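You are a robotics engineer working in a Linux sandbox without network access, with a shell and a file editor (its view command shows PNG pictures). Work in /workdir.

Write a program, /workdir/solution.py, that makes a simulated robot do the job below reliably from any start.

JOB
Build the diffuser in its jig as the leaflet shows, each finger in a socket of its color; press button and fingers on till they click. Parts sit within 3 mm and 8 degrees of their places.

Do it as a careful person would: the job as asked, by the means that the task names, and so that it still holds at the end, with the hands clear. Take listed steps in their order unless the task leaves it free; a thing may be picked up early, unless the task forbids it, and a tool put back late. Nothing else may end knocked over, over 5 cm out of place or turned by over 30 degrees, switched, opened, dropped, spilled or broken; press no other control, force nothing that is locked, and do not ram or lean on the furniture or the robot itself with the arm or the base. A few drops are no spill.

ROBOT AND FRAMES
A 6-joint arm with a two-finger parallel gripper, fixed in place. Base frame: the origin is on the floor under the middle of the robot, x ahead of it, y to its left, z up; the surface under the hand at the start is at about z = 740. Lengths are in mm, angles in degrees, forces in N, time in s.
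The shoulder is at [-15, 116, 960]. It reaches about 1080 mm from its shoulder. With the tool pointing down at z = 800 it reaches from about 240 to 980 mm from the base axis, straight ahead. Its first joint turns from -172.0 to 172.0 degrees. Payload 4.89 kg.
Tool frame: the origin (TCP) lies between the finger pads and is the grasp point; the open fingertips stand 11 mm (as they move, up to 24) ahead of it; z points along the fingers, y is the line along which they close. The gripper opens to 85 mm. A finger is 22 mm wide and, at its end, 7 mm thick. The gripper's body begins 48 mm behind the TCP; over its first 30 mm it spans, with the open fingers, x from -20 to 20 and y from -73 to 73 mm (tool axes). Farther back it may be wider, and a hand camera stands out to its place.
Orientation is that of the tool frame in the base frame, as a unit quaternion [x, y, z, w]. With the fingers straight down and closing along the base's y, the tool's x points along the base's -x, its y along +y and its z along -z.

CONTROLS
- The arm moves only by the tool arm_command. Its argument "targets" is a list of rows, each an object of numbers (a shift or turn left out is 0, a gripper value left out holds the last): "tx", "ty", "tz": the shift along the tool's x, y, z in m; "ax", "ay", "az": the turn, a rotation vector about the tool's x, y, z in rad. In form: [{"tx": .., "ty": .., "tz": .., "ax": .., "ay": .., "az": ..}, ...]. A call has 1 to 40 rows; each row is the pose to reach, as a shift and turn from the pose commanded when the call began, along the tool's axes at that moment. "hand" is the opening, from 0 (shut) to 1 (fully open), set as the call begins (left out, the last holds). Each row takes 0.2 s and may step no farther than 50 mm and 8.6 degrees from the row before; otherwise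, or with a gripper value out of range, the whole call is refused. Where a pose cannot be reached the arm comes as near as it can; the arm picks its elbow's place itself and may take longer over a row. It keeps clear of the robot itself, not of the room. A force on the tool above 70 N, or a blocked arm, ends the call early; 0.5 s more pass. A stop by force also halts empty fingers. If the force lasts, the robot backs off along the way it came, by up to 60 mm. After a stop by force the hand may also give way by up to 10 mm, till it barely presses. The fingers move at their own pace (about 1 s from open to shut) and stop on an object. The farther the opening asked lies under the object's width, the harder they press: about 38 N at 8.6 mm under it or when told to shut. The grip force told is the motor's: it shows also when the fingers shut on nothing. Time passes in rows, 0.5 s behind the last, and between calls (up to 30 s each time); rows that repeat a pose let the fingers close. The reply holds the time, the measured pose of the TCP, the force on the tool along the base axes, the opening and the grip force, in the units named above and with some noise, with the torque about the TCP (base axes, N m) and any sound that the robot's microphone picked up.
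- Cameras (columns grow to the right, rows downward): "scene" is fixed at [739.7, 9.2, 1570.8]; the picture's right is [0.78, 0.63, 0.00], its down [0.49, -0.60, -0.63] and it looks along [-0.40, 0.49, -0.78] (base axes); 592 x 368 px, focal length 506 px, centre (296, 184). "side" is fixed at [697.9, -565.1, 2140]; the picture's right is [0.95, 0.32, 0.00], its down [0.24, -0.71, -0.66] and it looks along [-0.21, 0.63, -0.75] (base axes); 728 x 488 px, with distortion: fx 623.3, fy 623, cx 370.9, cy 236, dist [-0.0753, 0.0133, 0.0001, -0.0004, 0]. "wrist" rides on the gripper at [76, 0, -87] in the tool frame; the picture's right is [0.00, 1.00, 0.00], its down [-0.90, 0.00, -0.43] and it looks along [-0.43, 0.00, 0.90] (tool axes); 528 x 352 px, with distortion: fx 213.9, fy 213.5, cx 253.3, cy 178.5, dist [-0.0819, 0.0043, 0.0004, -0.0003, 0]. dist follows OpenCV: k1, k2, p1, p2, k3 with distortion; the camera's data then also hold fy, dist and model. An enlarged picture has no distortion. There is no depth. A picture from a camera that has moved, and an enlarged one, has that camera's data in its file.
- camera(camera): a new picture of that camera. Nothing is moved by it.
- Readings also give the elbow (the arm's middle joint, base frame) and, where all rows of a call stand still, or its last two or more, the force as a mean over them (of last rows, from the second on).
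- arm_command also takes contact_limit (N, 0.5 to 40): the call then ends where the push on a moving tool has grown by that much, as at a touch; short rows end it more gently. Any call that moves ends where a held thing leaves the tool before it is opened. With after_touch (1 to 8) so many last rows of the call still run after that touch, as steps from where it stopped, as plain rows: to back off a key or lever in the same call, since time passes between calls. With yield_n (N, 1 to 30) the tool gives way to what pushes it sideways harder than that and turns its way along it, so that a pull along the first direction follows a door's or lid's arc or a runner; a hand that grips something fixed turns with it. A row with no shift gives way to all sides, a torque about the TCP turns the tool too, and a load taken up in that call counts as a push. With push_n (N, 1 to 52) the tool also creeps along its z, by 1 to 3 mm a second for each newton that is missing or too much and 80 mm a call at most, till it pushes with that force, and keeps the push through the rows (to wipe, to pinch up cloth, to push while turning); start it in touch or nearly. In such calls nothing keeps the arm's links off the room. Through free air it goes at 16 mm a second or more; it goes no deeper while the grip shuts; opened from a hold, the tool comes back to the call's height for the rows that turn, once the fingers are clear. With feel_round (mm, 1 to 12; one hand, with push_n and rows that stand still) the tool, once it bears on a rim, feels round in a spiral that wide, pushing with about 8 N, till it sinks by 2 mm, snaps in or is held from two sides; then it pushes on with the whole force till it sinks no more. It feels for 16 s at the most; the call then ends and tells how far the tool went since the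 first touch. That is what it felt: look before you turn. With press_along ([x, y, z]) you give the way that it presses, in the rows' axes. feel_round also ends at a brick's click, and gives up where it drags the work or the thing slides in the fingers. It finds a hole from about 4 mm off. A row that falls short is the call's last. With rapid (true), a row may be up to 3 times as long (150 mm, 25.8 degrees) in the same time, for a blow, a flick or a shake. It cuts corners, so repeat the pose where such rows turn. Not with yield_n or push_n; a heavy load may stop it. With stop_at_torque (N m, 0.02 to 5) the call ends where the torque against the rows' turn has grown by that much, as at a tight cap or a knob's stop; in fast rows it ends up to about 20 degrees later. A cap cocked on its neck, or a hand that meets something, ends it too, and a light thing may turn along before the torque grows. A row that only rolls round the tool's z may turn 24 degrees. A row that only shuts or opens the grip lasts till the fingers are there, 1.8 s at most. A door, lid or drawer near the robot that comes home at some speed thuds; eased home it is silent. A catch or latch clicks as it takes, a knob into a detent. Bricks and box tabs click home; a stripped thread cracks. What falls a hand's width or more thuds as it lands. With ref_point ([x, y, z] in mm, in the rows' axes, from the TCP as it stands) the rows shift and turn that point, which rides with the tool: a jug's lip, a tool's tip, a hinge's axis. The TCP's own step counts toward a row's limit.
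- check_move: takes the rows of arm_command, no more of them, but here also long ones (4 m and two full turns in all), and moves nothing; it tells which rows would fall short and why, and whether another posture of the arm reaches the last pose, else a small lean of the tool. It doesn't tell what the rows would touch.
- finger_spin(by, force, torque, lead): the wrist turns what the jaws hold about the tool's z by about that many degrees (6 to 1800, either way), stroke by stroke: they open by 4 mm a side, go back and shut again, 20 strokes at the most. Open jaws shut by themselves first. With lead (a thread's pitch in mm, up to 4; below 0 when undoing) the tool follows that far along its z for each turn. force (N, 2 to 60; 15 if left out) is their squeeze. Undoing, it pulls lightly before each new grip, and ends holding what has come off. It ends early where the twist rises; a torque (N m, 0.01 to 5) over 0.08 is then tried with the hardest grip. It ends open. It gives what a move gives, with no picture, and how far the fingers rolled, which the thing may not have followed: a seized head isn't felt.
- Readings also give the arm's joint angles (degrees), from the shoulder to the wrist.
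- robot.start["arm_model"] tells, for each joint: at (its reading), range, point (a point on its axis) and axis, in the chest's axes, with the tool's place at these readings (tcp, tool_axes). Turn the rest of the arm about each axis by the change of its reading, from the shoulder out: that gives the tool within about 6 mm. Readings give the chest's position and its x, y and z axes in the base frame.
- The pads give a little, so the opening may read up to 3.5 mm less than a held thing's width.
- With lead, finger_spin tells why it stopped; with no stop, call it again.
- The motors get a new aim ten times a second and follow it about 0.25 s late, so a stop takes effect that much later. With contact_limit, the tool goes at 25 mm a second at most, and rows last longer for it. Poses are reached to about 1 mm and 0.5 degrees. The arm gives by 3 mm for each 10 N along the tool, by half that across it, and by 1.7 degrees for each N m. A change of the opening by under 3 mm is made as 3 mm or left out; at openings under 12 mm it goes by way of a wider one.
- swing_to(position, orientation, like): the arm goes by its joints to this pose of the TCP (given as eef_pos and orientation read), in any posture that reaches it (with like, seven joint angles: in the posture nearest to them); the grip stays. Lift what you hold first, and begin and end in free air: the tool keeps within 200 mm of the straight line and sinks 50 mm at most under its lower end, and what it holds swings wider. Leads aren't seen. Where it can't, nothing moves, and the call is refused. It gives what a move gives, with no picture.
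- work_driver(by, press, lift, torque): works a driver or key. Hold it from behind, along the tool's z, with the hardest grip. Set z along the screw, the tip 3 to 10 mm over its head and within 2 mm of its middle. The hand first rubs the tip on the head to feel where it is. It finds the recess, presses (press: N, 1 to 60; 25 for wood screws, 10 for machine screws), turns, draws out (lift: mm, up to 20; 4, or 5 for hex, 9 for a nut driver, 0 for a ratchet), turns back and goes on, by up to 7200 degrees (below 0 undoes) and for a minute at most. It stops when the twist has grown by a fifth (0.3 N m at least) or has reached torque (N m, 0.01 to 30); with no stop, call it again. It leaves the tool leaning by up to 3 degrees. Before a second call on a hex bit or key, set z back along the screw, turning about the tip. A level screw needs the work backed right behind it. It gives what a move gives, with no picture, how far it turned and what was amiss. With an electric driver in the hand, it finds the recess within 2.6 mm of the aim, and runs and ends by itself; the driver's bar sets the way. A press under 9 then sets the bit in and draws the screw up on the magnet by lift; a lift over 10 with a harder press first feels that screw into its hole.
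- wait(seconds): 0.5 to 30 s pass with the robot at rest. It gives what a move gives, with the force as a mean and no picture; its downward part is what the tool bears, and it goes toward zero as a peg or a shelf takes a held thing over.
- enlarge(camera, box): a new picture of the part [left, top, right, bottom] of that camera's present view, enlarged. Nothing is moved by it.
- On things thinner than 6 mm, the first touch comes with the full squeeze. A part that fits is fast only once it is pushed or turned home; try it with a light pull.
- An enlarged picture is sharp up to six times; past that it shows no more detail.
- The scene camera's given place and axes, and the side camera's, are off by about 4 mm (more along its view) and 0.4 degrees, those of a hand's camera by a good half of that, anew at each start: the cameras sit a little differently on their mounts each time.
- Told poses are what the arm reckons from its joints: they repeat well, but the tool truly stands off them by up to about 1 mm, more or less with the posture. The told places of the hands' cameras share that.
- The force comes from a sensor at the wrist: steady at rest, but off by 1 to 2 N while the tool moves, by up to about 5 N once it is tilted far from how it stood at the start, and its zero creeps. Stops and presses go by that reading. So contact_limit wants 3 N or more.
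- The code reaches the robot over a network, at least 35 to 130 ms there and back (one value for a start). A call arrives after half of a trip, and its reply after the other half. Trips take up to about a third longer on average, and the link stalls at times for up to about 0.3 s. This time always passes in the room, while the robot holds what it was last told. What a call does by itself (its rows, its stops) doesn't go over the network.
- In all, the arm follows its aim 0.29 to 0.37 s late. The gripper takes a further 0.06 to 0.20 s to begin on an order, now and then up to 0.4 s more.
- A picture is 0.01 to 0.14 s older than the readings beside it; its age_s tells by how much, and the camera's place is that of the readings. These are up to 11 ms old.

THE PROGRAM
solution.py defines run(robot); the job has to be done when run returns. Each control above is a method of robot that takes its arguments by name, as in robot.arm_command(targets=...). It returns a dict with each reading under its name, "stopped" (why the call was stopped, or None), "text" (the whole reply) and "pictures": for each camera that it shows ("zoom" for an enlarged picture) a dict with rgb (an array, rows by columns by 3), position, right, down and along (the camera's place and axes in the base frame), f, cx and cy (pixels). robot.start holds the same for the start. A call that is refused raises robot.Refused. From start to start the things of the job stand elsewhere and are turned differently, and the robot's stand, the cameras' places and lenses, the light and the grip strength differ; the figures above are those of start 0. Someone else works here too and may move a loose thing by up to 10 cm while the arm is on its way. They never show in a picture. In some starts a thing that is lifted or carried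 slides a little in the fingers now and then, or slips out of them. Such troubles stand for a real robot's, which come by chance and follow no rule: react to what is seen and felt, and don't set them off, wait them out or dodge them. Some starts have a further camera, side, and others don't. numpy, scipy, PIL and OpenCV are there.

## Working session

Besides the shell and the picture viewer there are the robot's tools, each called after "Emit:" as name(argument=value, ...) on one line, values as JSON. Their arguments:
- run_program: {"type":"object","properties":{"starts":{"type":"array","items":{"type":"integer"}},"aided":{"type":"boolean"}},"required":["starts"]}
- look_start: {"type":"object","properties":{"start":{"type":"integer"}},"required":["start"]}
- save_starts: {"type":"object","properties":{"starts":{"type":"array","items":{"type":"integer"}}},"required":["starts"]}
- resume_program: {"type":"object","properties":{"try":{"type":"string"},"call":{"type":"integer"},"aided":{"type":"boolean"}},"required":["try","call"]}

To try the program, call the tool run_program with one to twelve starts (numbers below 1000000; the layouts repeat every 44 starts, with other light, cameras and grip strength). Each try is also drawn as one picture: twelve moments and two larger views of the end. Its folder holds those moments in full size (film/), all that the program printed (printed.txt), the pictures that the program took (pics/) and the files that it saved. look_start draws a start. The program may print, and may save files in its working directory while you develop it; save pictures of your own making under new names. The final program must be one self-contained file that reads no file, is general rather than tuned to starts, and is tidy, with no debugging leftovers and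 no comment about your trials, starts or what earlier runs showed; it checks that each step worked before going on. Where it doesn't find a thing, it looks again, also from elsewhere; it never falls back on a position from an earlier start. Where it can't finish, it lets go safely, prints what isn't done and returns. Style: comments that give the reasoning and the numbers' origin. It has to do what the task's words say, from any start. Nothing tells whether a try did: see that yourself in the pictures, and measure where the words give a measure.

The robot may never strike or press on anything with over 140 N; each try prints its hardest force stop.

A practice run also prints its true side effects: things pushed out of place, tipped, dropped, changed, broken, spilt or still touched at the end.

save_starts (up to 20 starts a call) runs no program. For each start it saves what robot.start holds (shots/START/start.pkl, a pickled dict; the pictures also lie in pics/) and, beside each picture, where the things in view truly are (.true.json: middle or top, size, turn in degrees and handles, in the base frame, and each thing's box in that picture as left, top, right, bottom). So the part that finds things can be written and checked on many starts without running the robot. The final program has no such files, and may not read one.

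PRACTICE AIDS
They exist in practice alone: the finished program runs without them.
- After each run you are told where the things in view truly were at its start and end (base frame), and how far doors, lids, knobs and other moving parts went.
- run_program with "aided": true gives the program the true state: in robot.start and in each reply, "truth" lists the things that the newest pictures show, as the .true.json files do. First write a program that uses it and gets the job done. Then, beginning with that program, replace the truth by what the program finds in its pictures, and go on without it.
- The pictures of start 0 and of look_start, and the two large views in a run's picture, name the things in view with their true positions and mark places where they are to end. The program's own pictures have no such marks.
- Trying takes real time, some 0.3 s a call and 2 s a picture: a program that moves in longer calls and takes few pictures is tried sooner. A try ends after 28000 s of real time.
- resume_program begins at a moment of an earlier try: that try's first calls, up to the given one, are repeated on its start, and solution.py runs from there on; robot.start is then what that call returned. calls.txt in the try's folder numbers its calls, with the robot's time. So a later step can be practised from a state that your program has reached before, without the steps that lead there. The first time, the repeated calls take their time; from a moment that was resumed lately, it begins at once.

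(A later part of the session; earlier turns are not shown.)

Emit:
run_program(starts=[2002,2009,2039], aided=true)

```text
start 2002: the program ran to its end; ended at 177 s after 104 calls; force stops 0; side effects: none; picture: runs/051_start2002/film.png
truly, at the start (base frame, mm): air baffle middle [213.0, 500.0, 752.0], turned -118.0 degrees; face plate middle [400.0, 733.0, 751.0], turned -48.0 degrees; center button middle [348.0, 445.0, 749.0], turned 158.0 degrees; long finger middle [672.0, 403.0, 747.0], turned -57.0 degrees; long finger middle [528.0, 627.0, 747.0], turned -133.0 degrees; long finger middle [296.0, 663.0, 747.0], turned -137.0 degrees; short finger middle [324.0, 333.0, 747.0], turned 160.0 degrees; short finger middle [603.0, 556.0, 747.0], turned 35.0 degrees; short finger middle [300.0, 498.0, 747.0], turned 11.0 degrees; red gift box back wall middle [574.0, 98.0, 741.0], turned to -0.0 degrees (shut 90.0, open 0.0); red gift box right back ear middle [661.0, 181.0, 741.0], turned to 0.0 degrees (shut 90.0, open 0.0); red gift box lid middle [510.0, 162.0, 741.0], turned to -0.0 degrees (shut 90.0, open 0.0); red gift box right lid wing middle [584.0, 240.0, 741.0], turned to 0.0 degrees (shut 90.0, open 0.0); red gift box middle [641.0, 31.0, 741.0], turned 45.0 degrees; red gift box right side middle [726.0, 116.0, 741.0], turned to -0.0 degrees (shut 90.0, open 0.0); folding brush middle [695.0, 271.0, 750.0], turned -42.0 degrees
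truly, at the end (base frame, mm): air baffle middle [456.0, 555.0, 809.0], turned -135.0 degrees; face plate middle [456.0, 555.0, 830.0], turned 75.0 degrees; center button middle [348.0, 445.0, 749.0], turned 158.0 degrees; long finger middle [672.0, 403.0, 747.0], turned -57.0 degrees; long finger middle [528.0, 627.0, 747.0], turned -133.0 degrees; long finger middle [296.0, 663.0, 747.0], turned -137.0 degrees; short finger middle [324.0, 333.0, 747.0], turned 160.0 degrees; short finger middle [603.0, 556.0, 747.0], turned 35.0 degrees; short finger middle [300.0, 498.0, 747.0], turned 11.0 degrees; diffuser bowl middle [456.0, 555.0, 796.0], turned -43.0 degrees; red gift box lid flap middle [450.0, 222.0, 741.0], turned to -0.0 degrees (shut 90.0, open 0.0); lamp lens middle [179.0, 652.0, 753.0], turned -45.0 degrees; medium roller middle [229.0, 703.0, 771.0], turned -45.0 degrees; red gift box lid middle [510.0, 162.0, 741.0], turned to -0.0 degrees (shut 90.0, open 0.0); red gift box right lid wing middle [584.0, 240.0, 741.0], turned to 0.0 degrees (shut 90.0, open 0.0); red gift box left lid wing middle [432.0, 87.0, 741.0], turned to 0.0 degrees (shut 90.0, open 0.0)
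truly, parts that move: red gift box back wall turns from 90 (shut) to 0 (open) degrees: -0 at the start, -0 to -0 on the way, -0 at the end; red gift box right back ear turns from 90 (shut) to 0 (open) degrees: 0 at the start, 0 to 0 on the way, 0 at the end; red gift box lid turns from 90 (shut) to 0 (open) degrees: -0 at the start, -0 to -0 on the way, -0 at the end; red gift box right lid wing turns from 90 (shut) to 0 (open) degrees: 0 at the start, 0 to 0 on the way, 0 at the end; red gift box right side turns from 90 (shut) to 0 (open) degrees: -0 at the start, -0 to -0 on the way, -0 at the end; red gift box lid flap turns from 90 (shut) to 0 (open) degrees: -0 at the start, -0 to -0 on the way, -0 at the end; red gift box left lid wing turns from 90 (shut) to 0 (open) degrees: 0 at the start, 0 to 0 on the way, 0 at the end
61 DROP plate [-32.  15. 147.] tilt 1
65 trying again: the face plate slipped out of the hand
74 toppled plate [-130.  122.   11.] 180 m 1.0
83 trying again: the face plate first had to be freed or turned over

start 2009: the program ran to its end; ended at 302 s after 185 calls; force stops 0; side effects: none; picture: runs/051_start2009/film.png
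truly, at the start (base frame, mm): air baffle middle [338.0, 560.0, 752.0], turned -176.0 degrees; face plate middle [398.0, 700.0, 751.0], turned -53.0 degrees; center button middle [219.0, 572.0, 749.0], turned -35.0 degrees; long finger middle [410.0, 444.0, 747.0], turned -158.0 degrees; long finger middle [428.0, 505.0, 747.0], turned -152.0 degrees; long finger middle [477.0, 447.0, 747.0], turned 50.0 degrees; short finger middle [714.0, 410.0, 747.0], turned -93.0 degrees; short finger middle [632.0, 561.0, 747.0], turned -59.0 degrees; short finger middle [609.0, 650.0, 747.0], turned -16.0 degrees; diffuser bowl middle [491.0, 590.0, 796.0], turned -45.0 degrees; medium roller middle [265.0, 738.0, 771.0], turned -45.0 degrees; lamp lens middle [214.0, 687.0, 753.0], turned -45.0 degrees; large roller middle [316.0, 789.0, 771.0], turned -45.0 degrees; small roller middle [221.0, 782.0, 771.0], turned -45.0 degrees; heat dial middle [170.0, 731.0, 748.0], turned -5.0 degrees; red gift box lid flap middle [485.0, 257.0, 741.0], turned to -0.0 degrees (shut 90.0, open 0.0)
truly, at the end (base frame, mm): air baffle middle [492.0, 590.0, 809.0], turned 174.0 degrees; face plate middle [248.0, 412.0, 751.0], turned -127.0 degrees; center button middle [219.0, 572.0, 749.0], turned -35.0 degrees; long finger middle [410.0, 444.0, 747.0], turned -158.0 degrees; long finger middle [428.0, 505.0, 747.0], turned -152.0 degrees; long finger middle [477.0, 447.0, 747.0], turned 50.0 degrees; short finger middle [714.0, 410.0, 747.0], turned -93.0 degrees; short finger middle [632.0, 561.0, 747.0], turned -59.0 degrees; short finger middle [609.0, 650.0, 747.0], turned -16.0 degrees; diffuser bowl middle [492.0, 590.0, 796.0], turned -45.0 degrees; red gift box lid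 flap middle [485.0, 257.0, 741.0], turned to -0.0 degrees (shut 90.0, open 0.0); lamp lens middle [214.0, 687.0, 753.0], turned -45.0 degrees; medium roller middle [265.0, 738.0, 771.0], turned -45.0 degrees; red gift box lid middle [545.0, 197.0, 741.0], turned to -0.0 degrees (shut 90.0, open 0.0); red gift box right lid wing middle [620.0, 276.0, 741.0], turned to 0.0 degrees (shut 90.0, open 0.0); red gift box left lid wing middle [467.0, 123.0, 741.0], turned to 0.0 degrees (shut 90.0, open 0.0)
truly, parts that move: red gift box lid flap turns from 90 (shut) to 0 (open) degrees: -0 at the start, -0 to -0 on the way, -0 at the end; red gift box right lid wing turns from 90 (shut) to 0 (open) degrees: 0 at the start, 0 to 0 on the way, 0 at the end; red gift box right back ear turns from 90 (shut) to 0 (open) degrees: 0 at the start, 0 to 0 on the way, 0 at the end; red gift box lid turns from 90 (shut) to 0 (open) degrees: -0 at the start, -0 to -0 on the way, -0 at the end; red gift box back wall turns from 90 (shut) to 0 (open) degrees: -0 at the start, -0 to -0 on the way, -0 at the end; red gift box left lid wing turns from 90 (shut) to 0 (open) degrees: 0 at the start, 0 to 0 on the way, 0 at the end
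58 DROP plate [-17.   1. 149.] tilt 1
62 trying again: the face plate slipped out of the hand
74 toppled plate [-185.  -55.   11.] 180 m 1.0
82 trying again: the face plate slipped out of the hand
87 toppled plate [-112. -323.   11.] 180 m 1.0
95 trying again: the face plate slipped out of the hand
100 toppled plate [ -54. -305.   11.] 180 m 1.0
109 trying again: the face plate slipped out of the hand
114 toppled plate [ -30. -247.   11.] 180 m 1.0
122 trying again: the face plate slipped out of the hand
127 toppled plate [ -22. -308.   11.] 180 m 1.0
135 trying again: the face plate slipped out of the hand
140 toppled plate [ -18. -302.   11.] 180 m 1.0
147 trying again: the face plate slipped out of the hand
152 toppled plate [ -18. -299.   11.] 180 m 1.0
160 trying again: the face plate slipped out of the hand
165 toppled plate [ -23. -307.   11.] 180 m 1.0
173 trying again: the face plate slipped out of the hand
178 toppled plate [ -41. -301.   11.] 180 m 1.0
184 trying again: the fingers did not close on the face plate
184 Stopped: twenty. Not fitted: face plate, centre button, long finger, long finger, long finger, short finger, short finger, short finger.

start 2039: the program ran to its end; ended at 181 s after 106 calls; force stops 0; side effects: none; picture: runs/051_start2039/film.png
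truly, at the start (base frame, mm): air baffle middle [429.0, 729.0, 752.0], turned 51.0 degrees; face plate middle [284.0, 752.0, 751.0], turned -145.0 degrees; center button middle [269.0, 598.0, 749.0], turned 106.0 degrees; long finger middle [542.0, 616.0, 747.0], turned -16.0 degrees; long finger middle [558.0, 568.0, 747.0], turned -167.0 degrees; long finger middle [196.0, 561.0, 747.0], turned 92.0 degrees; short finger middle [553.0, 481.0, 747.0], turned 2.0 degrees; short finger middle [342.0, 388.0, 747.0], turned 106.0 degrees; short finger middle [251.0, 524.0, 747.0], turned 51.0 degrees; red gift box middle [570.0, 101.0, 741.0], turned 45.0 degrees; red gift box front wall middle [638.0, 34.0, 741.0], turned to -0.0 degrees (shut 90.0, open 0.0); red gift box right side middle [655.0, 186.0, 741.0], turned to -0.0 degrees (shut 90.0, open 0.0); red gift box wall top middle [660.0, 11.0, 741.0], turned to -0.0 degrees (shut 90.0, open 0.0); red gift box right front ear middle [721.0, 121.0, 741.0], turned to -0.0 degrees (shut 90.0, open 0.0); red gift box back wall middle [503.0, 169.0, 741.0], turned to -0.0 degrees (shut 90.0, open 0.0); red gift box inner wall middle [683.0, -11.0, 741.0], turned to -0.0 degrees (shut 90.0, open 0.0)
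truly, at the end (base frame, mm): air baffle middle [387.0, 626.0, 809.0], turned 51.0 degrees; face plate middle [386.0, 626.0, 830.0], turned -165.0 degrees; center button middle [269.0, 598.0, 749.0], turned 106.0 degrees; long finger middle [542.0, 616.0, 747.0], turned -16.0 degrees; long finger middle [558.0, 568.0, 747.0], turned -167.0 degrees; long finger middle [196.0, 561.0, 747.0], turned 92.0 degrees; short finger middle [553.0, 481.0, 747.0], turned 2.0 degrees; short finger middle [342.0, 388.0, 747.0], turned 106.0 degrees; short finger middle [251.0, 524.0, 747.0], turned 51.0 degrees; diffuser bowl middle [386.0, 626.0, 796.0], turned -44.0 degrees; red gift box lid flap middle [379.0, 293.0, 741.0], turned to -0.0 degrees (shut 90.0, open 0.0); lamp lens middle [108.0, 722.0, 753.0], turned -45.0 degrees; medium roller middle [159.0, 773.0, 771.0], turned -45.0 degrees; red gift box lid middle [439.0, 232.0, 741.0], turned to -0.0 degrees (shut 90.0, open 0.0); red gift box right lid wing middle [514.0, 311.0, 741.0], turned to 0.0 degrees (shut 90.0, open 0.0); red gift box left lid wing middle [361.0, 158.0, 741.0], turned to 0.0 degrees (shut 90.0, open 0.0)
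truly, parts that move: red gift box front wall turns from 90 (shut) to 0 (open) degrees: -0 at the start, -0 to -0 on the way, -0 at the end; red gift box right side turns from 90 (shut) to 0 (open) degrees: -0 at the start, -0 to -0 on the way, -0 at the end; red gift box wall top turns from 90 (shut) to 0 (open) degrees: -0 at the start, -0 to -0 on the way, -0 at the end; red gift box right front ear turns from 90 (shut) to 0 (open) degrees: -0 at the start, -0 to -0 on the way, -0 at the end; red gift box back wall turns from 90 (shut) to 0 (open) degrees: -0 at the start, -0 to -0 on the way, -0 at the end; red gift box inner wall turns from 90 (shut) to 0 (open) degrees: -0 at the start, -0 to -0 on the way, -0 at the end; red gift box right lid wing turns from 90 (shut) to 0 (open) degrees: 0 at the start, 0 to 0 on the way, 0 at the end; red gift box lid flap turns from 90 (shut) to 0 (open) degrees: -0 at the start, -0 to -0 on the way, -0 at the end
61 DROP plate [-34.   3. 146.] tilt 1
65 trying again: the face plate slipped out of the hand
74 toppled plate [-82. -20.  58.] 71 m 1.0
86 trying again: the face plate first had to be freed or turned over
```

```bash
cd /workdir/dev; ./lg 051_start2002 74 84 210 | grep -v loose; echo; ./lg 051_start2009 74 110 210 | grep -v -E "loose|track|survey|search|fit_on"; grep centred ../runs/051_start2009/log.txt | tail -5; grep -E "^(7[6-9]|8[0-2]) " ../runs/051_start2009/calls.txt
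```

```text
[ 74 115.8] track <plate [451.35 733.85 753.69] ax[-0. -0. 1.] x-99 m1.00> d [-0. 0. 0.] dax [-0. -0.] true-own [ 0.7 -0.8 -13.7] tilt 180 yaw 51.0
[ 74 115.8] track <hub [453. 732.5 753.69] ax[-0. -0. 1.] x-99 m0.07> d [1.1 1.8 0. ] dax [0. 0.] 
[ 74 115.8] take <plate [451.34 733.83 761.69] ax[ 0. 0. -1.] x-99 m1.00>
[ 75 115.8] . {'hand': 0.32} [481.2, 709.2, 899.2] F [-0.4, -0.2, -0.6] w 26.8 0.0 []
[ 76 120.5] pick <plate [451.34 733.83 761.69] ax[ 0. 0. -1.] x-99 m1.00> G(P([409.99 718.25 782.87] 201 -30.0) open 27 shift None way [ 0. 0. 19.])
[ 77 120.5] . {'contact_limit': 5.0} [409.6, 718.2, 781.9] F [-0.7, 0.7, -0.8] w 26.8 0.0 []
[ 78 122.2] . {'hand': 0.0} [409.6, 718.1, 782.2] F [-0.7, 0.7, -0.2] w 17.6 43.1 []
[ 79 125.2] set_aside
[ 81 132.6] . {'contact_limit': 4.0} [194.7, 407.3, 819.0] F [-0.4, -0.3, 0.2] w 17.6 43.1 ['stopped in row 9']
[ 81 135.1] let_go 80 [ 0.94 -0.33 0. ]
[ 82 135.1] . {'hand': 0.29} [194.8, 407.3, 819.0] F [-0.2, -0.2, 0.9] w 24.8 0.1 []
[ 83 138.6] PRINT trying again: the face plate first had to be freed or turned over
[ 83 138.6] fit_on_post plate

[ 74 111.6] take <plate [322.52 682.57 761.69] ax[-0. -0.01 -1. ] x131 m1.00>
[ 75 111.6] . {'hand': 0.32} [351.8, 657.3, 899.2] F [-0.1, 0.1, -0.3] w 26.9 0.0 []
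[ 76 121.6] pick <plate [322.52 682.57 761.69] ax[-0. -0.01 -1. ] x131 m1.00> G(P([365.91 690.95 782.87] 371 -30.0) open 27 shift None way [ 0. 0. 20.])
[ 77 121.6] . {'contact_limit': 5.0} [366.2, 690.6, 782.2] F [-3.2, 1.7, 0.1] w 26.9 0.1 []
[ 78 123.2] . {'hand': 0.0} [366.2, 690.7, 782.5] F [-3.2, 1.8, 0.3] w 17.5 27.0 []
[ 79 126.2] set_aside
[ 80 126.2] . {} [286.4, 442.0, 839.4] F [-7.1, 2.0, -1.4] w 0.0 10.5 ['stopped in row 34: the held thing left the tool; the commanded pose is now the measured one']
[ 81 133.6] . {'hand': 0.21} [286.4, 442.0, 839.2] F [-7.4, 1.8, -1.2] w 18.0 0.0 []
[ 82 136.5] PRINT trying again: the face plate slipped out of the hand
[ 87 142.8] take <plate [184.3 441.28 761.69] ax[ 0. -0. -1.] x32 m1.00>
[ 88 142.8] . {'hand': 0.32} [206.8, 472.3, 899.9] F [0.4, 0.0, -0.1] w 26.9 0.1 []
[ 89 150.0] pick <plate [184.3 441.28 761.69] ax[ 0. -0. -1.] x32 m1.00> G(P([221.74 464.76 782.89] 392 -30.0) open 27 shift None way [ 0. 0. 19.])
[ 90 150.0] . {'contact_limit': 5.0} [221.8, 465.1, 783.2] F [-3.6, 1.4, -0.5] w 26.9 0.1 []
[ 91 151.5] . {'hand': 0.0} [221.8, 465.1, 783.3] F [-3.7, 1.6, -0.1] w 17.5 29.6 []
[ 92 154.4] set_aside
[ 93 154.4] . {} [263.2, 450.4, 826.9] F [-5.1, 1.9, -1.1] w 0.0 24.0 ['stopped in row 22: the held thing left the tool; the commanded pose is now the measured one']
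[ 94 159.6] . {'hand': 0.21} [263.2, 450.4, 826.7] F [-5.3, 2.0, -1.2] w 18.0 0.0 []
[ 95 162.5] PRINT trying again: the face plate slipped out of the hand
[100 167.6] take <plate [237.78 412.71 761.71] ax[-0. -0. -1.] x3 m1.00>
[101 167.6] . {'hand': 0.32} [257.9, 444.7, 899.8] F [0.4, 0.4, 0.0] w 26.9 0.1 []
[102 174.0] pick <plate [237.78 412.71 761.71] ax[-0. -0. -1.] x3 m1.00> G(P([281.92 415.02 782.92] 363 -30.0) open 27 shift None way [ 0. 0. 19.])
[103 174.0] . {'contact_limit': 5.0} [281.9, 414.4, 782.8] F [-2.9, 1.4, 0.0] w 26.9 0.1 []
[105 176.6] . {'hand': 0.0} [282.1, 414.4, 783.2] F [-2.7, 1.0, -0.1] w 17.5 29.9 []
[106 179.7] set_aside
[107 179.7] . {} [283.6, 425.2, 818.2] F [-1.2, 0.5, -0.7] w 0.0 22.2 ['stopped in row 14: the held thing left the tool; the commanded pose is now the measured one']
[108 183.1] . {'hand': 0.21} [283.7, 425.2, 818.2] F [-1.4, 0.6, -0.7] w 18.0 0.1 []
[109 186.0] PRINT trying again: the face plate slipped out of the hand
[130  218.9]     centred [-0.05  0.16]
[143  241.0]     centred [ 0.27 -0.05]
[155  256.5]     centred [-0.08  0.18]
[168  276.1]     centred [-0.28  0.07]
[181  295.1]     centred [ 0.11 -0.17]
76 121.6 s arm_command
77 123.2 s arm_command
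78 124.7 s arm_command
79 126.2 s arm_command
80 133.6 s arm_command
81 135.1 s arm_command
82 136.5 s arm_command
```

```bash
cd /workdir/dev; ls; wc -l src/*.py src_v5/*.py; cat mk.sh; diff -r src src_v5 | head -400
```

```text
al.pkl
base.py
chk.py
dbg.py
drop.py
drop2.py
drop3.py
drops.py
e1.py
e2.py
e3.py
ed.py
final_a.py
final_b.py
final_c.py
fix7.npy
g1.py
g2.py
g3.py
lg
load.py
load2.py
m.png
m1.png
m2.png
mk.sh
mont.py
new.py
new2.py
res.py
src
src_v1
src_v2
src_v3
src_v4
src_v5
stats.py
t.py
t1.py
t10.py
t11.py
t12.py
t13.py
t14.py
t15.py
t16.py
t17.py
t18.py
t19.py
t2.py
t20.py
t21.py
t22.py
t23.py
t24.py
t25.py
t26.py
t27.py
t28.py
t29.py
t3.py
t30.py
t31.py
t32.py
t33.py
t34.py
t35.py
t36.py
t37.py
t38.py
t39.py
t4.py
t40.py
t41.py
t42.py
t43.py
t44.py
t45.py
t46.py
t47.py
t48.py
t5.py
t6.py
t7.py
t7b.py
t8.py
t9.py
tile.py
vis.py
w2.py
w3.py
w4.py
w5.py
w6.py
w7.py
w8.py
w9.py
wrap.py
x1.py
x2.py
x3.py
   103 src/10_head.py
   383 src/20_vision.py
   173 src/25_spotting.py
   216 src/30_arm.py
   250 src/40_bench.py
   331 src/50_planner.py
    85 src/60_eyes.py
   316 src/70_worker.py
   272 src/80_job.py
   103 src_v5/10_head.py
   348 src_v5/20_vision.py
   150 src_v5/25_spotting.py
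   214 src_v5/30_arm.py
   238 src_v5/40_bench.py
   292 src_v5/50_planner.py
    85 src_v5/60_eyes.py
   300 src_v5/70_worker.py
   272 src_v5/80_job.py
  4131 total
#!/bin/sh
cd /workdir/dev; cat src/*.py $1 > ../solution.py; cd /tmp; python3 -m pyflakes /workdir/solution.py 2>/dev/null | head; python3 -c "exec(open('/workdir/solution.py').read())"; date
diff -r src/10_head.py src_v5/10_head.py
50,51c50,51
< DISCS, FINGERS = ("baffle", "plate"), ("pink", "teal")
< ORDER = DISCS + ("button",) + FINGERS
---
> FINGERS = ("pink", "teal")
> ORDER = ("baffle", "plate", "button") + FINGERS
54,56c54,57
< # What the pads close on in an upright part: its width, and how low they may go (3 to 4 mm
< # over the flange or floor).
< HUB = {"baffle": (16, 6.5), "plate": (24, 11.0), "button": (22, 3.5), "pink": (14, 3.0), "teal": (14, 3.0)}
---
> # What the pads close on in an upright part: its width, how low they may go (3 to 4 mm
> # over the flange or floor), and the height of its middle.
> HUB = {"baffle": (16, 7.0, 14.0), "plate": (24, 11.0, 16.0), "button": (22, 3.5, 9.0),
>        "pink": (14, 3.0, 8.0), "teal": (14, 3.0, 8.0)}
58,61c59,61
< # The bowl is a cone on a collar, so it overhangs the bench. Its post has a shoulder for the baffle.
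< SOLIDS = {"bowl": [(0, 35, 0, 41), (35, 45, 33, 41), (45, 55, 41, 49), (55, 65, 48, 56),
<                    (65, SEAT["plate"], 53, RIM_RADIUS), (65, RIM_TOP, RIM_INSIDE, RIM_RADIUS),
<                    (0, SEAT["baffle"], 0, 7), (0, POST_TOP, 0, 4)],
---
> # The bowl is a cone on a collar, so it overhangs the bench.
> SOLIDS = {"bowl": [(0, 45, 0, 41), (45, 55, 0, 49), (55, 65, 0, 56), (65, SEAT["plate"], 0, RIM_RADIUS),
>                    (65, RIM_TOP, RIM_INSIDE, RIM_RADIUS), (0, POST_TOP, 0, 4)],
diff -r src/20_vision.py src_v5/20_vision.py
47,51d46
<     def silhouette(self, points):
<         """The mask of a convex body."""
<         hull = cv2.convexHull(np.rint(np.clip(self.project(points), -5e3, 5e3)).astype(np.int32))
<         return cv2.fillConvexPoly(np.zeros(self.rgb.shape[:2], np.uint8), hull, 1) > 0
< 
53c48,50
<         self.rgb[self.silhouette(points)] = np.nan
---
>         """Takes what lies behind a convex body out of the picture."""
>         hull = cv2.convexHull(np.rint(np.clip(self.project(points), -5e3, 5e3)).astype(np.int32))
>         self.rgb[cv2.fillConvexPoly(np.zeros(self.rgb.shape[:2], np.uint8), hull, 1) > 0] = np.nan
89,93d85
< def could_be(rgb, kind):
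<     """Pixels of a finger's colour; or pale enough for the baffle in the bowl, where all else is under 0.3."""
<     return purity(rgb, kind) > 0.12 if kind in FINGERS else np.nan_to_num(rgb.min(-1)) > 0.33
< 
< 
141c133
<     "baffle": [(lathe([(0, 24), (3, 24)]), "any"), (lathe([(3, 8), (25, 8)]), "any")],
---
>     "baffle": [(lathe([(25, 4.5)]), "dark"), (lathe([(25, 8)]), "any"), (lathe([(0, 24), (3, 24)]), "any")],
143d134
<     "hub": [(lathe([(22, 12)]), "any")],
147,149d137
< # The baffle also shows the end that faces the camera.
< BAFFLE_TOP = [(lathe([(25, 4.5)]), "dark"), (lathe([(25, 8)]), "any")]
< BAFFLE_UNDERSIDE = [(lathe([(0, 4.5)]), "any")]
169,177d156
<     def lean(self):
<         return angle_between(self.axis, UP)
< 
<     @property
<     def propped(self):
<         """Is it a disc that has come to rest on something else than its underside?"""
<         return self.kind in DISCS and self.lean > 4
< 
<     @property
204,205d182
<     if thing.kind == "baffle":
<         pieces = pieces + (BAFFLE_TOP if thing.own(view.p)[2] > 0 else BAFFLE_UNDERSIDE)
220c197
<         if k < 2 and thing.kind in FINGERS + ("baffle",):       # its two pieces each cover a stretch of the other
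---
>         if thing.kind in FINGERS:           # peg and body each cover a stretch of the other
291c268
<     return FREE if part.propped else FLAT if part.kind == "plate" else STANDING if abs(part.axis[2]) > 0.94 else LYING
---
>     return FLAT if part.kind == "plate" else STANDING if abs(part.axis[2]) > 0.94 else LYING
307c284
<     return abs(finger.lean - 90 - FINGER_DIP[finger.kind]) < 4
---
>     return abs(angle_between(finger.axis, UP) - 90 - FINGER_DIP[finger.kind]) < 4
321c298
<     if rough.upright or rough.kind in DISCS:
---
>     if rough.upright:
337,348c314,316
< def as_balls(kind):
<     """A finger or the baffle as a cluster of balls: their centres and radii."""
<     if kind == "baffle":
<         flange = lathe([(1.5, 20), (1.5, 13)])[::4]
<         return np.r_[flange, np.outer((8, 14, 20), UP)], np.r_[np.full(len(flange), 4.5), 8, 8, 8]
<     heights = np.linspace(-PEG + 3, FINGER_TOP[kind] - 3, 10)
<     return np.outer(heights, UP), np.interp(heights, *np.transpose(FINGER_PEG[kind] + FINGER_BODY[kind]))
< 
< 
< def poses_from_silhouettes(views, rough):
<     """Likely poses of a part that may stand, lie or lean any way, from views of two sides."""
<     kind, patches = rough.kind, []
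---
> def fingers_from_silhouettes(views, rough):
>     """Likely poses of a finger that may stand, lie or lean any way, from views of two sides."""
>     colour, patches = rough.kind, []
350c318
<         mask = ndimage.binary_opening(could_be(view.rgb, kind), disc(2))
---
>         mask = ndimage.binary_opening(purity(view.rgb, colour) > 0.12, disc(2))
355c323
<         # The patch with the most pixels within a finger's length of where it is expected.
---
>         # The patch with the most colour within a finger's length of where it is expected.
362,363c330,332
<     # The balls should cover the patches, and lie on them. The best guesses are scattered anew, ever less.
<     centres, radii = as_balls(kind)
---
>     # The finger is a row of balls here. They should cover the patches, and lie on them.
>     heights = np.linspace(-PEG + 3, FINGER_TOP[colour] - 3, 10)
>     radii = np.interp(heights, *np.transpose(FINGER_PEG[colour] + FINGER_BODY[colour]))
368,369c337
<         guesses = [part_along(kind, *pair) for pair in zip(middles, axes)]
<         balls = np.array([guess.place(centres) for guess in guesses])
---
>         balls = middles[:, None] + (heights - MIDDLE[colour])[:, None] * axes[:, None]
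372,374c340,342
<             pixels, scale = view.project(balls), view.focal[0] / view.depth(middle)
<             gaps = norm(pixels[:, :, None] - patch) / scale
<             colours = view.sample(pixels)
---
>             centres, scale = view.project(balls), view.focal[0] / view.depth(middle)
>             gaps = norm(centres[:, :, None] - patch) / scale
>             colours = view.sample(centres)
376c344
<             scores += np.where(np.isfinite(colours[..., 0]), could_be(colours, kind), 0.7).mean(1)
---
>             scores += np.where(np.isfinite(colours[..., 0]), purity(colours, colour) > 0.12, 0.7).mean(1)
380,383c348
<     # End for end, a finger has much the same outline; so has the baffle turned over about its flange.
<     pivot = centres[0, 2] if kind == "baffle" else MIDDLE[kind]
<     likely = [guesses[k] for k in best[:301:150]]
<     return likely + [guess.moved(np.array([0, 0, 2 * pivot, 180, 0, 0])) for guess in likely]
---
>     return [part_along(colour, middles[k], way * axes[k]) for k in (0, 150, 300) for way in (1, -1)]
diff -r src/25_spotting.py src_v5/25_spotting.py
53,75d52
< def spot_propped_plates(view, table):
<     """A plate that is not flat on the bench. From any side, the teal rings lie opposite the pink ones."""
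<     pixels = np.dstack(np.meshgrid(*map(np.arange, view.size))) + 0.5
<     pink, teal = (np.reshape([patch.mean(0) for patch in blobs(purity(view.rgb, colour) > 0.1, pixels, 25, 9999)], (-1, 2))
<                   for colour in FINGERS)
<     sockets = np.array([socket_offset(k) + PLATE_FACE * UP for k in (0, 2, 4, 3, 5, 1)])
<     fits = []
<     for three in map(np.array, itertools.combinations(pink, 3) if len(teal) else ()):
<         three = three[::1 if np.linalg.det(three[1:] - three[0]) < 0 else -1]      # anticlockwise: seen from its face
<         size = norm(three - three.mean(0)).max()
<         gaps = norm((2 * three.mean(0) - three)[:, None] - teal)
<         if gaps.min(1).max() < 0.3 * size and len(set(gaps.argmin(1))) == 3:      # perspective shifts them a little
<             rings = np.r_[three, teal[gaps.argmin(1)]]
<             for R, p in zip(*cv2.solvePnPGeneric(sockets, (rings - view.centre) / view.focal, np.eye(3), None,
<                                                  flags=cv2.SOLVEPNP_IPPE)[1:3]):
<                 plate = Thing("plate", view.p + view.R @ p[:, 0], view.R @ cv2.Rodrigues(R)[0])
<                 fits.append((norm(view.project(plate.place(sockets)) - rings).max() / size, plate))
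<     # The leaflet's pictures of it are smaller than life, so they seem to lie under the bench.
<     plates = [track([view], plate, FREE) for miss, plate in fits if miss < 0.08 and plate.p[2] > table - 10]
<     best = max(plates, key=lambda plate: plate.match, default=None)
<     return [best] if best and best.match > 0.6 and (best.propped or best.p[2] > table + 9) else []
< 
< 
90c67
<     labels, _ = ndimage.label(could_be(rgb, colour))
---
>     labels, _ = ndimage.label(purity(rgb, colour) > 0.12)
109c86
<             for patch in blobs(ndimage.binary_opening(could_be(rgb, colour), disc(2)), points, smallest, 1200)]
---
>             for patch in blobs(ndimage.binary_opening(purity(rgb, colour) > 0.12, disc(2)), points, smallest, 1200)]
125c102
<             if np.mean(could_be(view.sample(pixels[None]), colour)) > 0.8:
---
>             if np.mean(purity(view.sample(pixels[None]), colour) > 0.12) > 0.8:
diff -r src/30_arm.py src_v5/30_arm.py
82,86c82,84
< def jaw_points(opening, width):
<     """Points that fill the space which the pads sweep as they close on a width, and give by 4 mm."""
<     tip = tip_lead(opening)
<     swept = box_points([-PAD_HALF, width / 2 - 4, tip - 36], [PAD_HALF, opening / 2, tip], 5)
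<     return np.r_[swept, swept * [1, -1, 1]]
---
> def jaw_points(opening):
>     """Points that fill the space between the pads."""
>     return box_points([-PAD_HALF, -opening / 2, tip_lead(opening) - 36], [PAD_HALF, opening / 2, tip_lead(opening)], 5)
diff -r src/40_bench.py src_v5/40_bench.py
79c79
<         return norm((point - self.bowl.p)[:2]) < RIM_RADIUS and point[2] > self.table + 35
---
>         return norm((point - self.bowl.p)[:2]) < RIM_RADIUS and point[2] > self.table + SEAT["baffle"]
130,131c130,131
<         return np.any([(abs(start + drift * rise - centre @ [1, 1j, 0]) < radius) & (rise > 0)
<                        for centre, height, radius in slices for rise in [self.table + height - points[..., 2]]], axis=0)
---
>         return np.any([abs(start + drift * (self.table + height - points[..., 2]) - centre @ [1, 1j, 0]) < radius
>                        for centre, height, radius in slices], axis=0)
157c157
<             found += spot_propped_plates(view, self.table) or spot_plates(*top_view(FINGER_RADIUS, []), self.table)
---
>             found += spot_plates(*top_view(FINGER_RADIUS, []), self.table)
233,241c233,234
<     def inside_bowl(self, view):
<         """A copy of the picture with only what shows between the bowl's ledge and its post, which are pale."""
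<         view = view.without([self.bowl.place(lathe([(SEAT["baffle"], 7), (POST_TOP, 3)]))], 0)
<         for circle in ((RIM_TOP, RIM_INSIDE - 4), (SEAT["plate"], 50)):
<             view.rgb[~view.silhouette(self.bowl.place(lathe([circle])))] = np.nan
<         return view
< 
<     def spot_in_bowl(self, view, kind):
<         """A part that slipped out of the hand may have come down over the post; the baffle also beside it."""
---
>     def spot_on_post(self, view, kind):
>         """A part that slipped out of the hand may have come down over the post by itself."""
245,250c238
<         found = [part for part in (track([view], guess, ON_POST[kind]) for guess in guesses) if part.match > 0.6]
<         if found or kind != "baffle":
<             return found
<         rgb, points = self.inside_bowl(view).from_above(guesses[0].p, 75, 1.0)
<         pale = ndimage.binary_opening(could_be(rgb, kind), disc(5))
<         return [part_along(kind, patch.mean(0), heading(0)) for patch in blobs(pale, points, 150, 2500)]
---
>         return [part for part in (track([view], guess, ON_POST[kind]) for guess in guesses) if part.match > 0.6]
diff -r src/50_planner.py src_v5/50_planner.py
15d14
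< STEEPEST = 62.0     # the other way, the housing comes down to the bench from about here on
129,130c128,129
<     def lookout(self, target, distance, radius, opening, yaw, load=None, other_eye=None, facing=UP):
<         """A pose to see a patch from as squarely as may be, past the jig, with little turning from yaw.
---
>     def lookout(self, target, distance, radius, opening, yaw, load=None, other_eye=None):
>         """A pose to see a patch from as steeply as may be, past the jig, with little turning from yaw.
140c139
<                 options.append((300 * self.bench.hidden_share(eye, patch) + max(angle_between(eye - target, facing), 9)
---
>                 options.append((300 * self.bench.hidden_share(eye, patch) + max(angle_between(eye - target, UP), 9)
147,153d145
<     def hub_pose(self, part, yaw, tilt, depth=5.0):
<         """The pads' middle line crosses the part's axis so many mm behind their tips."""
<         (width, low), pose = HUB[part.kind], self.pose(part.p, yaw, tilt)
<         slant = angle_between(-pose.R[:, 2], part.axis)
<         height = low + depth * abs(np.cos(np.radians(slant))) + PAD_HALF * np.sin(np.radians(slant))
<         return pose.at(part.place(height * UP) - (tip_lead(width) - depth) * pose.R[:, 2])
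< 
155,188c147,153
<         width, home = HUB[part.kind][0], self.linkage.homeward(part.p)
<         for tilt, turned in itertools.product((0, -7, 7, -14, 14, -24, 24), sorted(range(-165, 166, 15), key=abs)):
<             yield Grip(self.hub_pose(part, home + turned, tilt), width + 11, [width])
< 
<     def righting_grips(self, part, spare, depth):
<         """On a propped disc: by the hub, or the baffle across its flange.
< 
<         The hand then swings as far toward upright as it can near the bench. The baffle's
<         weight is low, so from up to 70 degrees it falls on its underside by itself.
<         """
<         options, hub, flange = [], HUB[part.kind][0], extents(part.kind)[2]
<         for turned, tilt in itertools.product(range(0, 360, 15), range(-60, 61, 6)):
<             pose = self.pose(part.p, bearing(part.axis) + turned, tilt)
<             held = part.seen_from(pose)
<             slant, askew = upright_tilt(held), abs(held.axis[1])
<             laid_at = np.clip(slant, UPEND, STEEPEST)
<             cost = abs(slant) + abs(slant - laid_at) / 2 + 100 * askew
<             if askew < 0.15 and abs(slant) < (45 if part.kind == "plate" else 100):     # else the flange is in the way
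<                 at_hub = self.hub_pose(part, pose.yaw, tilt, depth)
<                 options.append((cost, Grip(at_hub, hub + spare, [hub], True, laid_at - tilt)))
<             if part.kind == "baffle" and askew < 0.35 and abs(slant - laid_at) < 70:
<                 at_flange = pose.shifted((depth + askew * flange / 2 - tip_lead(flange)) * pose.R[:, 2])
<                 options.append((100 + cost, Grip(at_flange, flange + spare, [flange], True, laid_at - tilt)))
<         return [grip for _, grip in sorted(options, key=lambda option: option[0])]
< 
<     def overturning_grips(self, plate):
<         """On a plate that stands on its hub: by the end of a socket, which sticks out by 4 mm.
< 
<         Swung by 120 degrees, the plate hangs from there aslant, and settles on its underside.
<         """
<         for index, tilt in itertools.product(range(6), (-30, UPEND, -20)):
<             end = plate.place(socket_offset(index))
<             pose = self.floor_pose(end - 2 * UP, end[2] - 6, bearing(end - plate.p), tilt, 2 * SOCKET_RING)
<             yield Grip(pose, 2 * SOCKET_RING + 8, [2 * SOCKET_RING], shifting=True, swing=120.0)
---
>         """Round the hub of a standing part, with the pads' middle line crossing its axis."""
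>         width, low, middle = HUB[part.kind]
>         for tilt in (0, -7, 7, -14, 14, -24, 24):
>             ahead = (low + tip_drop(width, tilt) - middle) / np.cos(np.radians(tilt))
>             for turned in sorted(range(-165, 166, 15), key=abs):
>                 pose = self.pose(part.p, self.linkage.homeward(part.p) + turned, tilt)
>                 yield Grip(pose.at(part.place(middle * UP) - ahead * pose.R[:, 2]), width + 11, [width])
262c227
<         if self.bench.room(off_floor(grip.pose.place(jaw_points(grip.opening, min(grip.widths)))), part) < 0:
---
>         if self.bench.room(off_floor(grip.pose.place(jaw_points(grip.opening))), part) < 0:
271,274d235
<         if part.kind == "plate" and part.lean > 170:
<             kinds = [(self.overturning_grips(part), SCANT)]
<         elif part.propped:
<             kinds = [(self.righting_grips(part, 10, 5), SCANT), (self.righting_grips(part, 5, 2), -1.0)]
diff -r src/70_worker.py src_v5/70_worker.py
103c103
<     def look_at(self, target, distance, radius, yaw=None, **wishes):
---
>     def look_at(self, target, distance, radius, yaw=None, other_eye=None):
105c105
<         self.travel(self.planner.lookout(target, distance, radius, self.arm.opening, yaw, self.held, **wishes))
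---
>         self.travel(self.planner.lookout(target, distance, radius, self.arm.opening, yaw, self.held, other_eye))
119c119
<             bench.add(bench.spot_in_bowl(view, kind))
---
>             bench.add(bench.spot_on_post(view, kind))
154,159c154,155
<             rough = min(bench.known(kind), key=effort)
<             target = rough.middle
<             if kind == "plate" and rough.propped:
<                 self.look_at(target, 250, 10, facing=rough.axis * (1 if rough.lean < 135 else -1))
<                 self.scan(target, 130)
<             elif bench.on_jig(target):
---
>             target = min(bench.known(kind), key=effort).middle
>             if bench.on_jig(target):
177,182d172
<         elif part.kind == "baffle" and part.propped:
<             exact = self.study(part, view, exact)
<         elif part.kind == "plate" and exact.p[2] > bench.table + 9:
<             # Its underside has the same rings, but no hub.
<             if track([view], replace(exact, kind="hub"), ON_POST["button"]).match < 0.4:
<                 exact = replace(exact.moved(np.array([0, 0, PLATE_FACE, 180, 0, 0])), match=exact.match)
191,192c181
<         """A pose from two sides, for a part that may lean on something; plain is the one view's answer."""
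<         bench = self.bench
---
>         """A finger's pose from two sides, for one that may lean on something; plain is the one view's answer."""
194,196c183,185
<         others = [solid_points(part) for part in bench.known(rough.kind) if part is not rough]
<         views = [picture.without(others + bench.colours_on_jig([rough.kind]), 1.5) if rough.kind in FINGERS
<                  else bench.inside_bowl(picture) for picture in (view, self.eyes.close_up(rough, 20))]
---
>         others = [solid_points(part) for part in self.bench.known(rough.kind) if part is not rough]
>         views = [picture.without(others + self.bench.colours_on_jig([rough.kind]), 1.5)
>                  for picture in (view, self.eyes.close_up(rough, 20))]
198c187
<         free = [track(views, guess, FREE) for guess in [plain] + poses_from_silhouettes(views, rough)]
---
>         free = [track(views, guess, FREE) for guess in [plain] + fingers_from_silhouettes(views, rough)]
203,204c192,193
<         """A last look before a grip. Where the jig hides or props the part, the touch has to tell."""
<         if part.propped or self.bench.hidden_share(self.arm.tool.place(CAMERA_AT), solid_points(part)) > 0.4:
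---
>         """A last look before a grip. Where the jig hides the part, the touch has to tell."""
>         if self.bench.hidden_share(self.arm.tool.place(CAMERA_AT), solid_points(part)) > 0.4:
274,275c263,264
<     def let_go(self, distance, way=UP):
<         """Opens just enough to come free, and draws straight back."""
---
>     def let_go(self, rise):
>         """Opens just enough to come free, and draws straight up."""
278c267
<         self.arm.slide(self.arm.pose.p + distance * way)
---
>         self.arm.slide(self.arm.pose.p + rise * UP)
285c274
<         lies = not hanging.upright and hanging.kind not in DISCS
---
>         lies = not hanging.upright
291,292d279
<             if part.kind in DISCS:
<                 return Thing(part.kind, level(part.p, table), np.eye(3))
313,316c300
<         if hanging.kind in DISCS:       # it may lean on the fingers, which go out from under it
<             self.let_go(80, -pose.R[:, 2])
<         else:
<             self.let_go(45)
---
>         self.let_go(45)
diff -r src/80_job.py src_v5/80_job.py
76c76
<         if self.held.carried_by(pose).lean > 5:
---
>         if angle_between(self.held.carried_by(pose).axis, UP) > 5:
```

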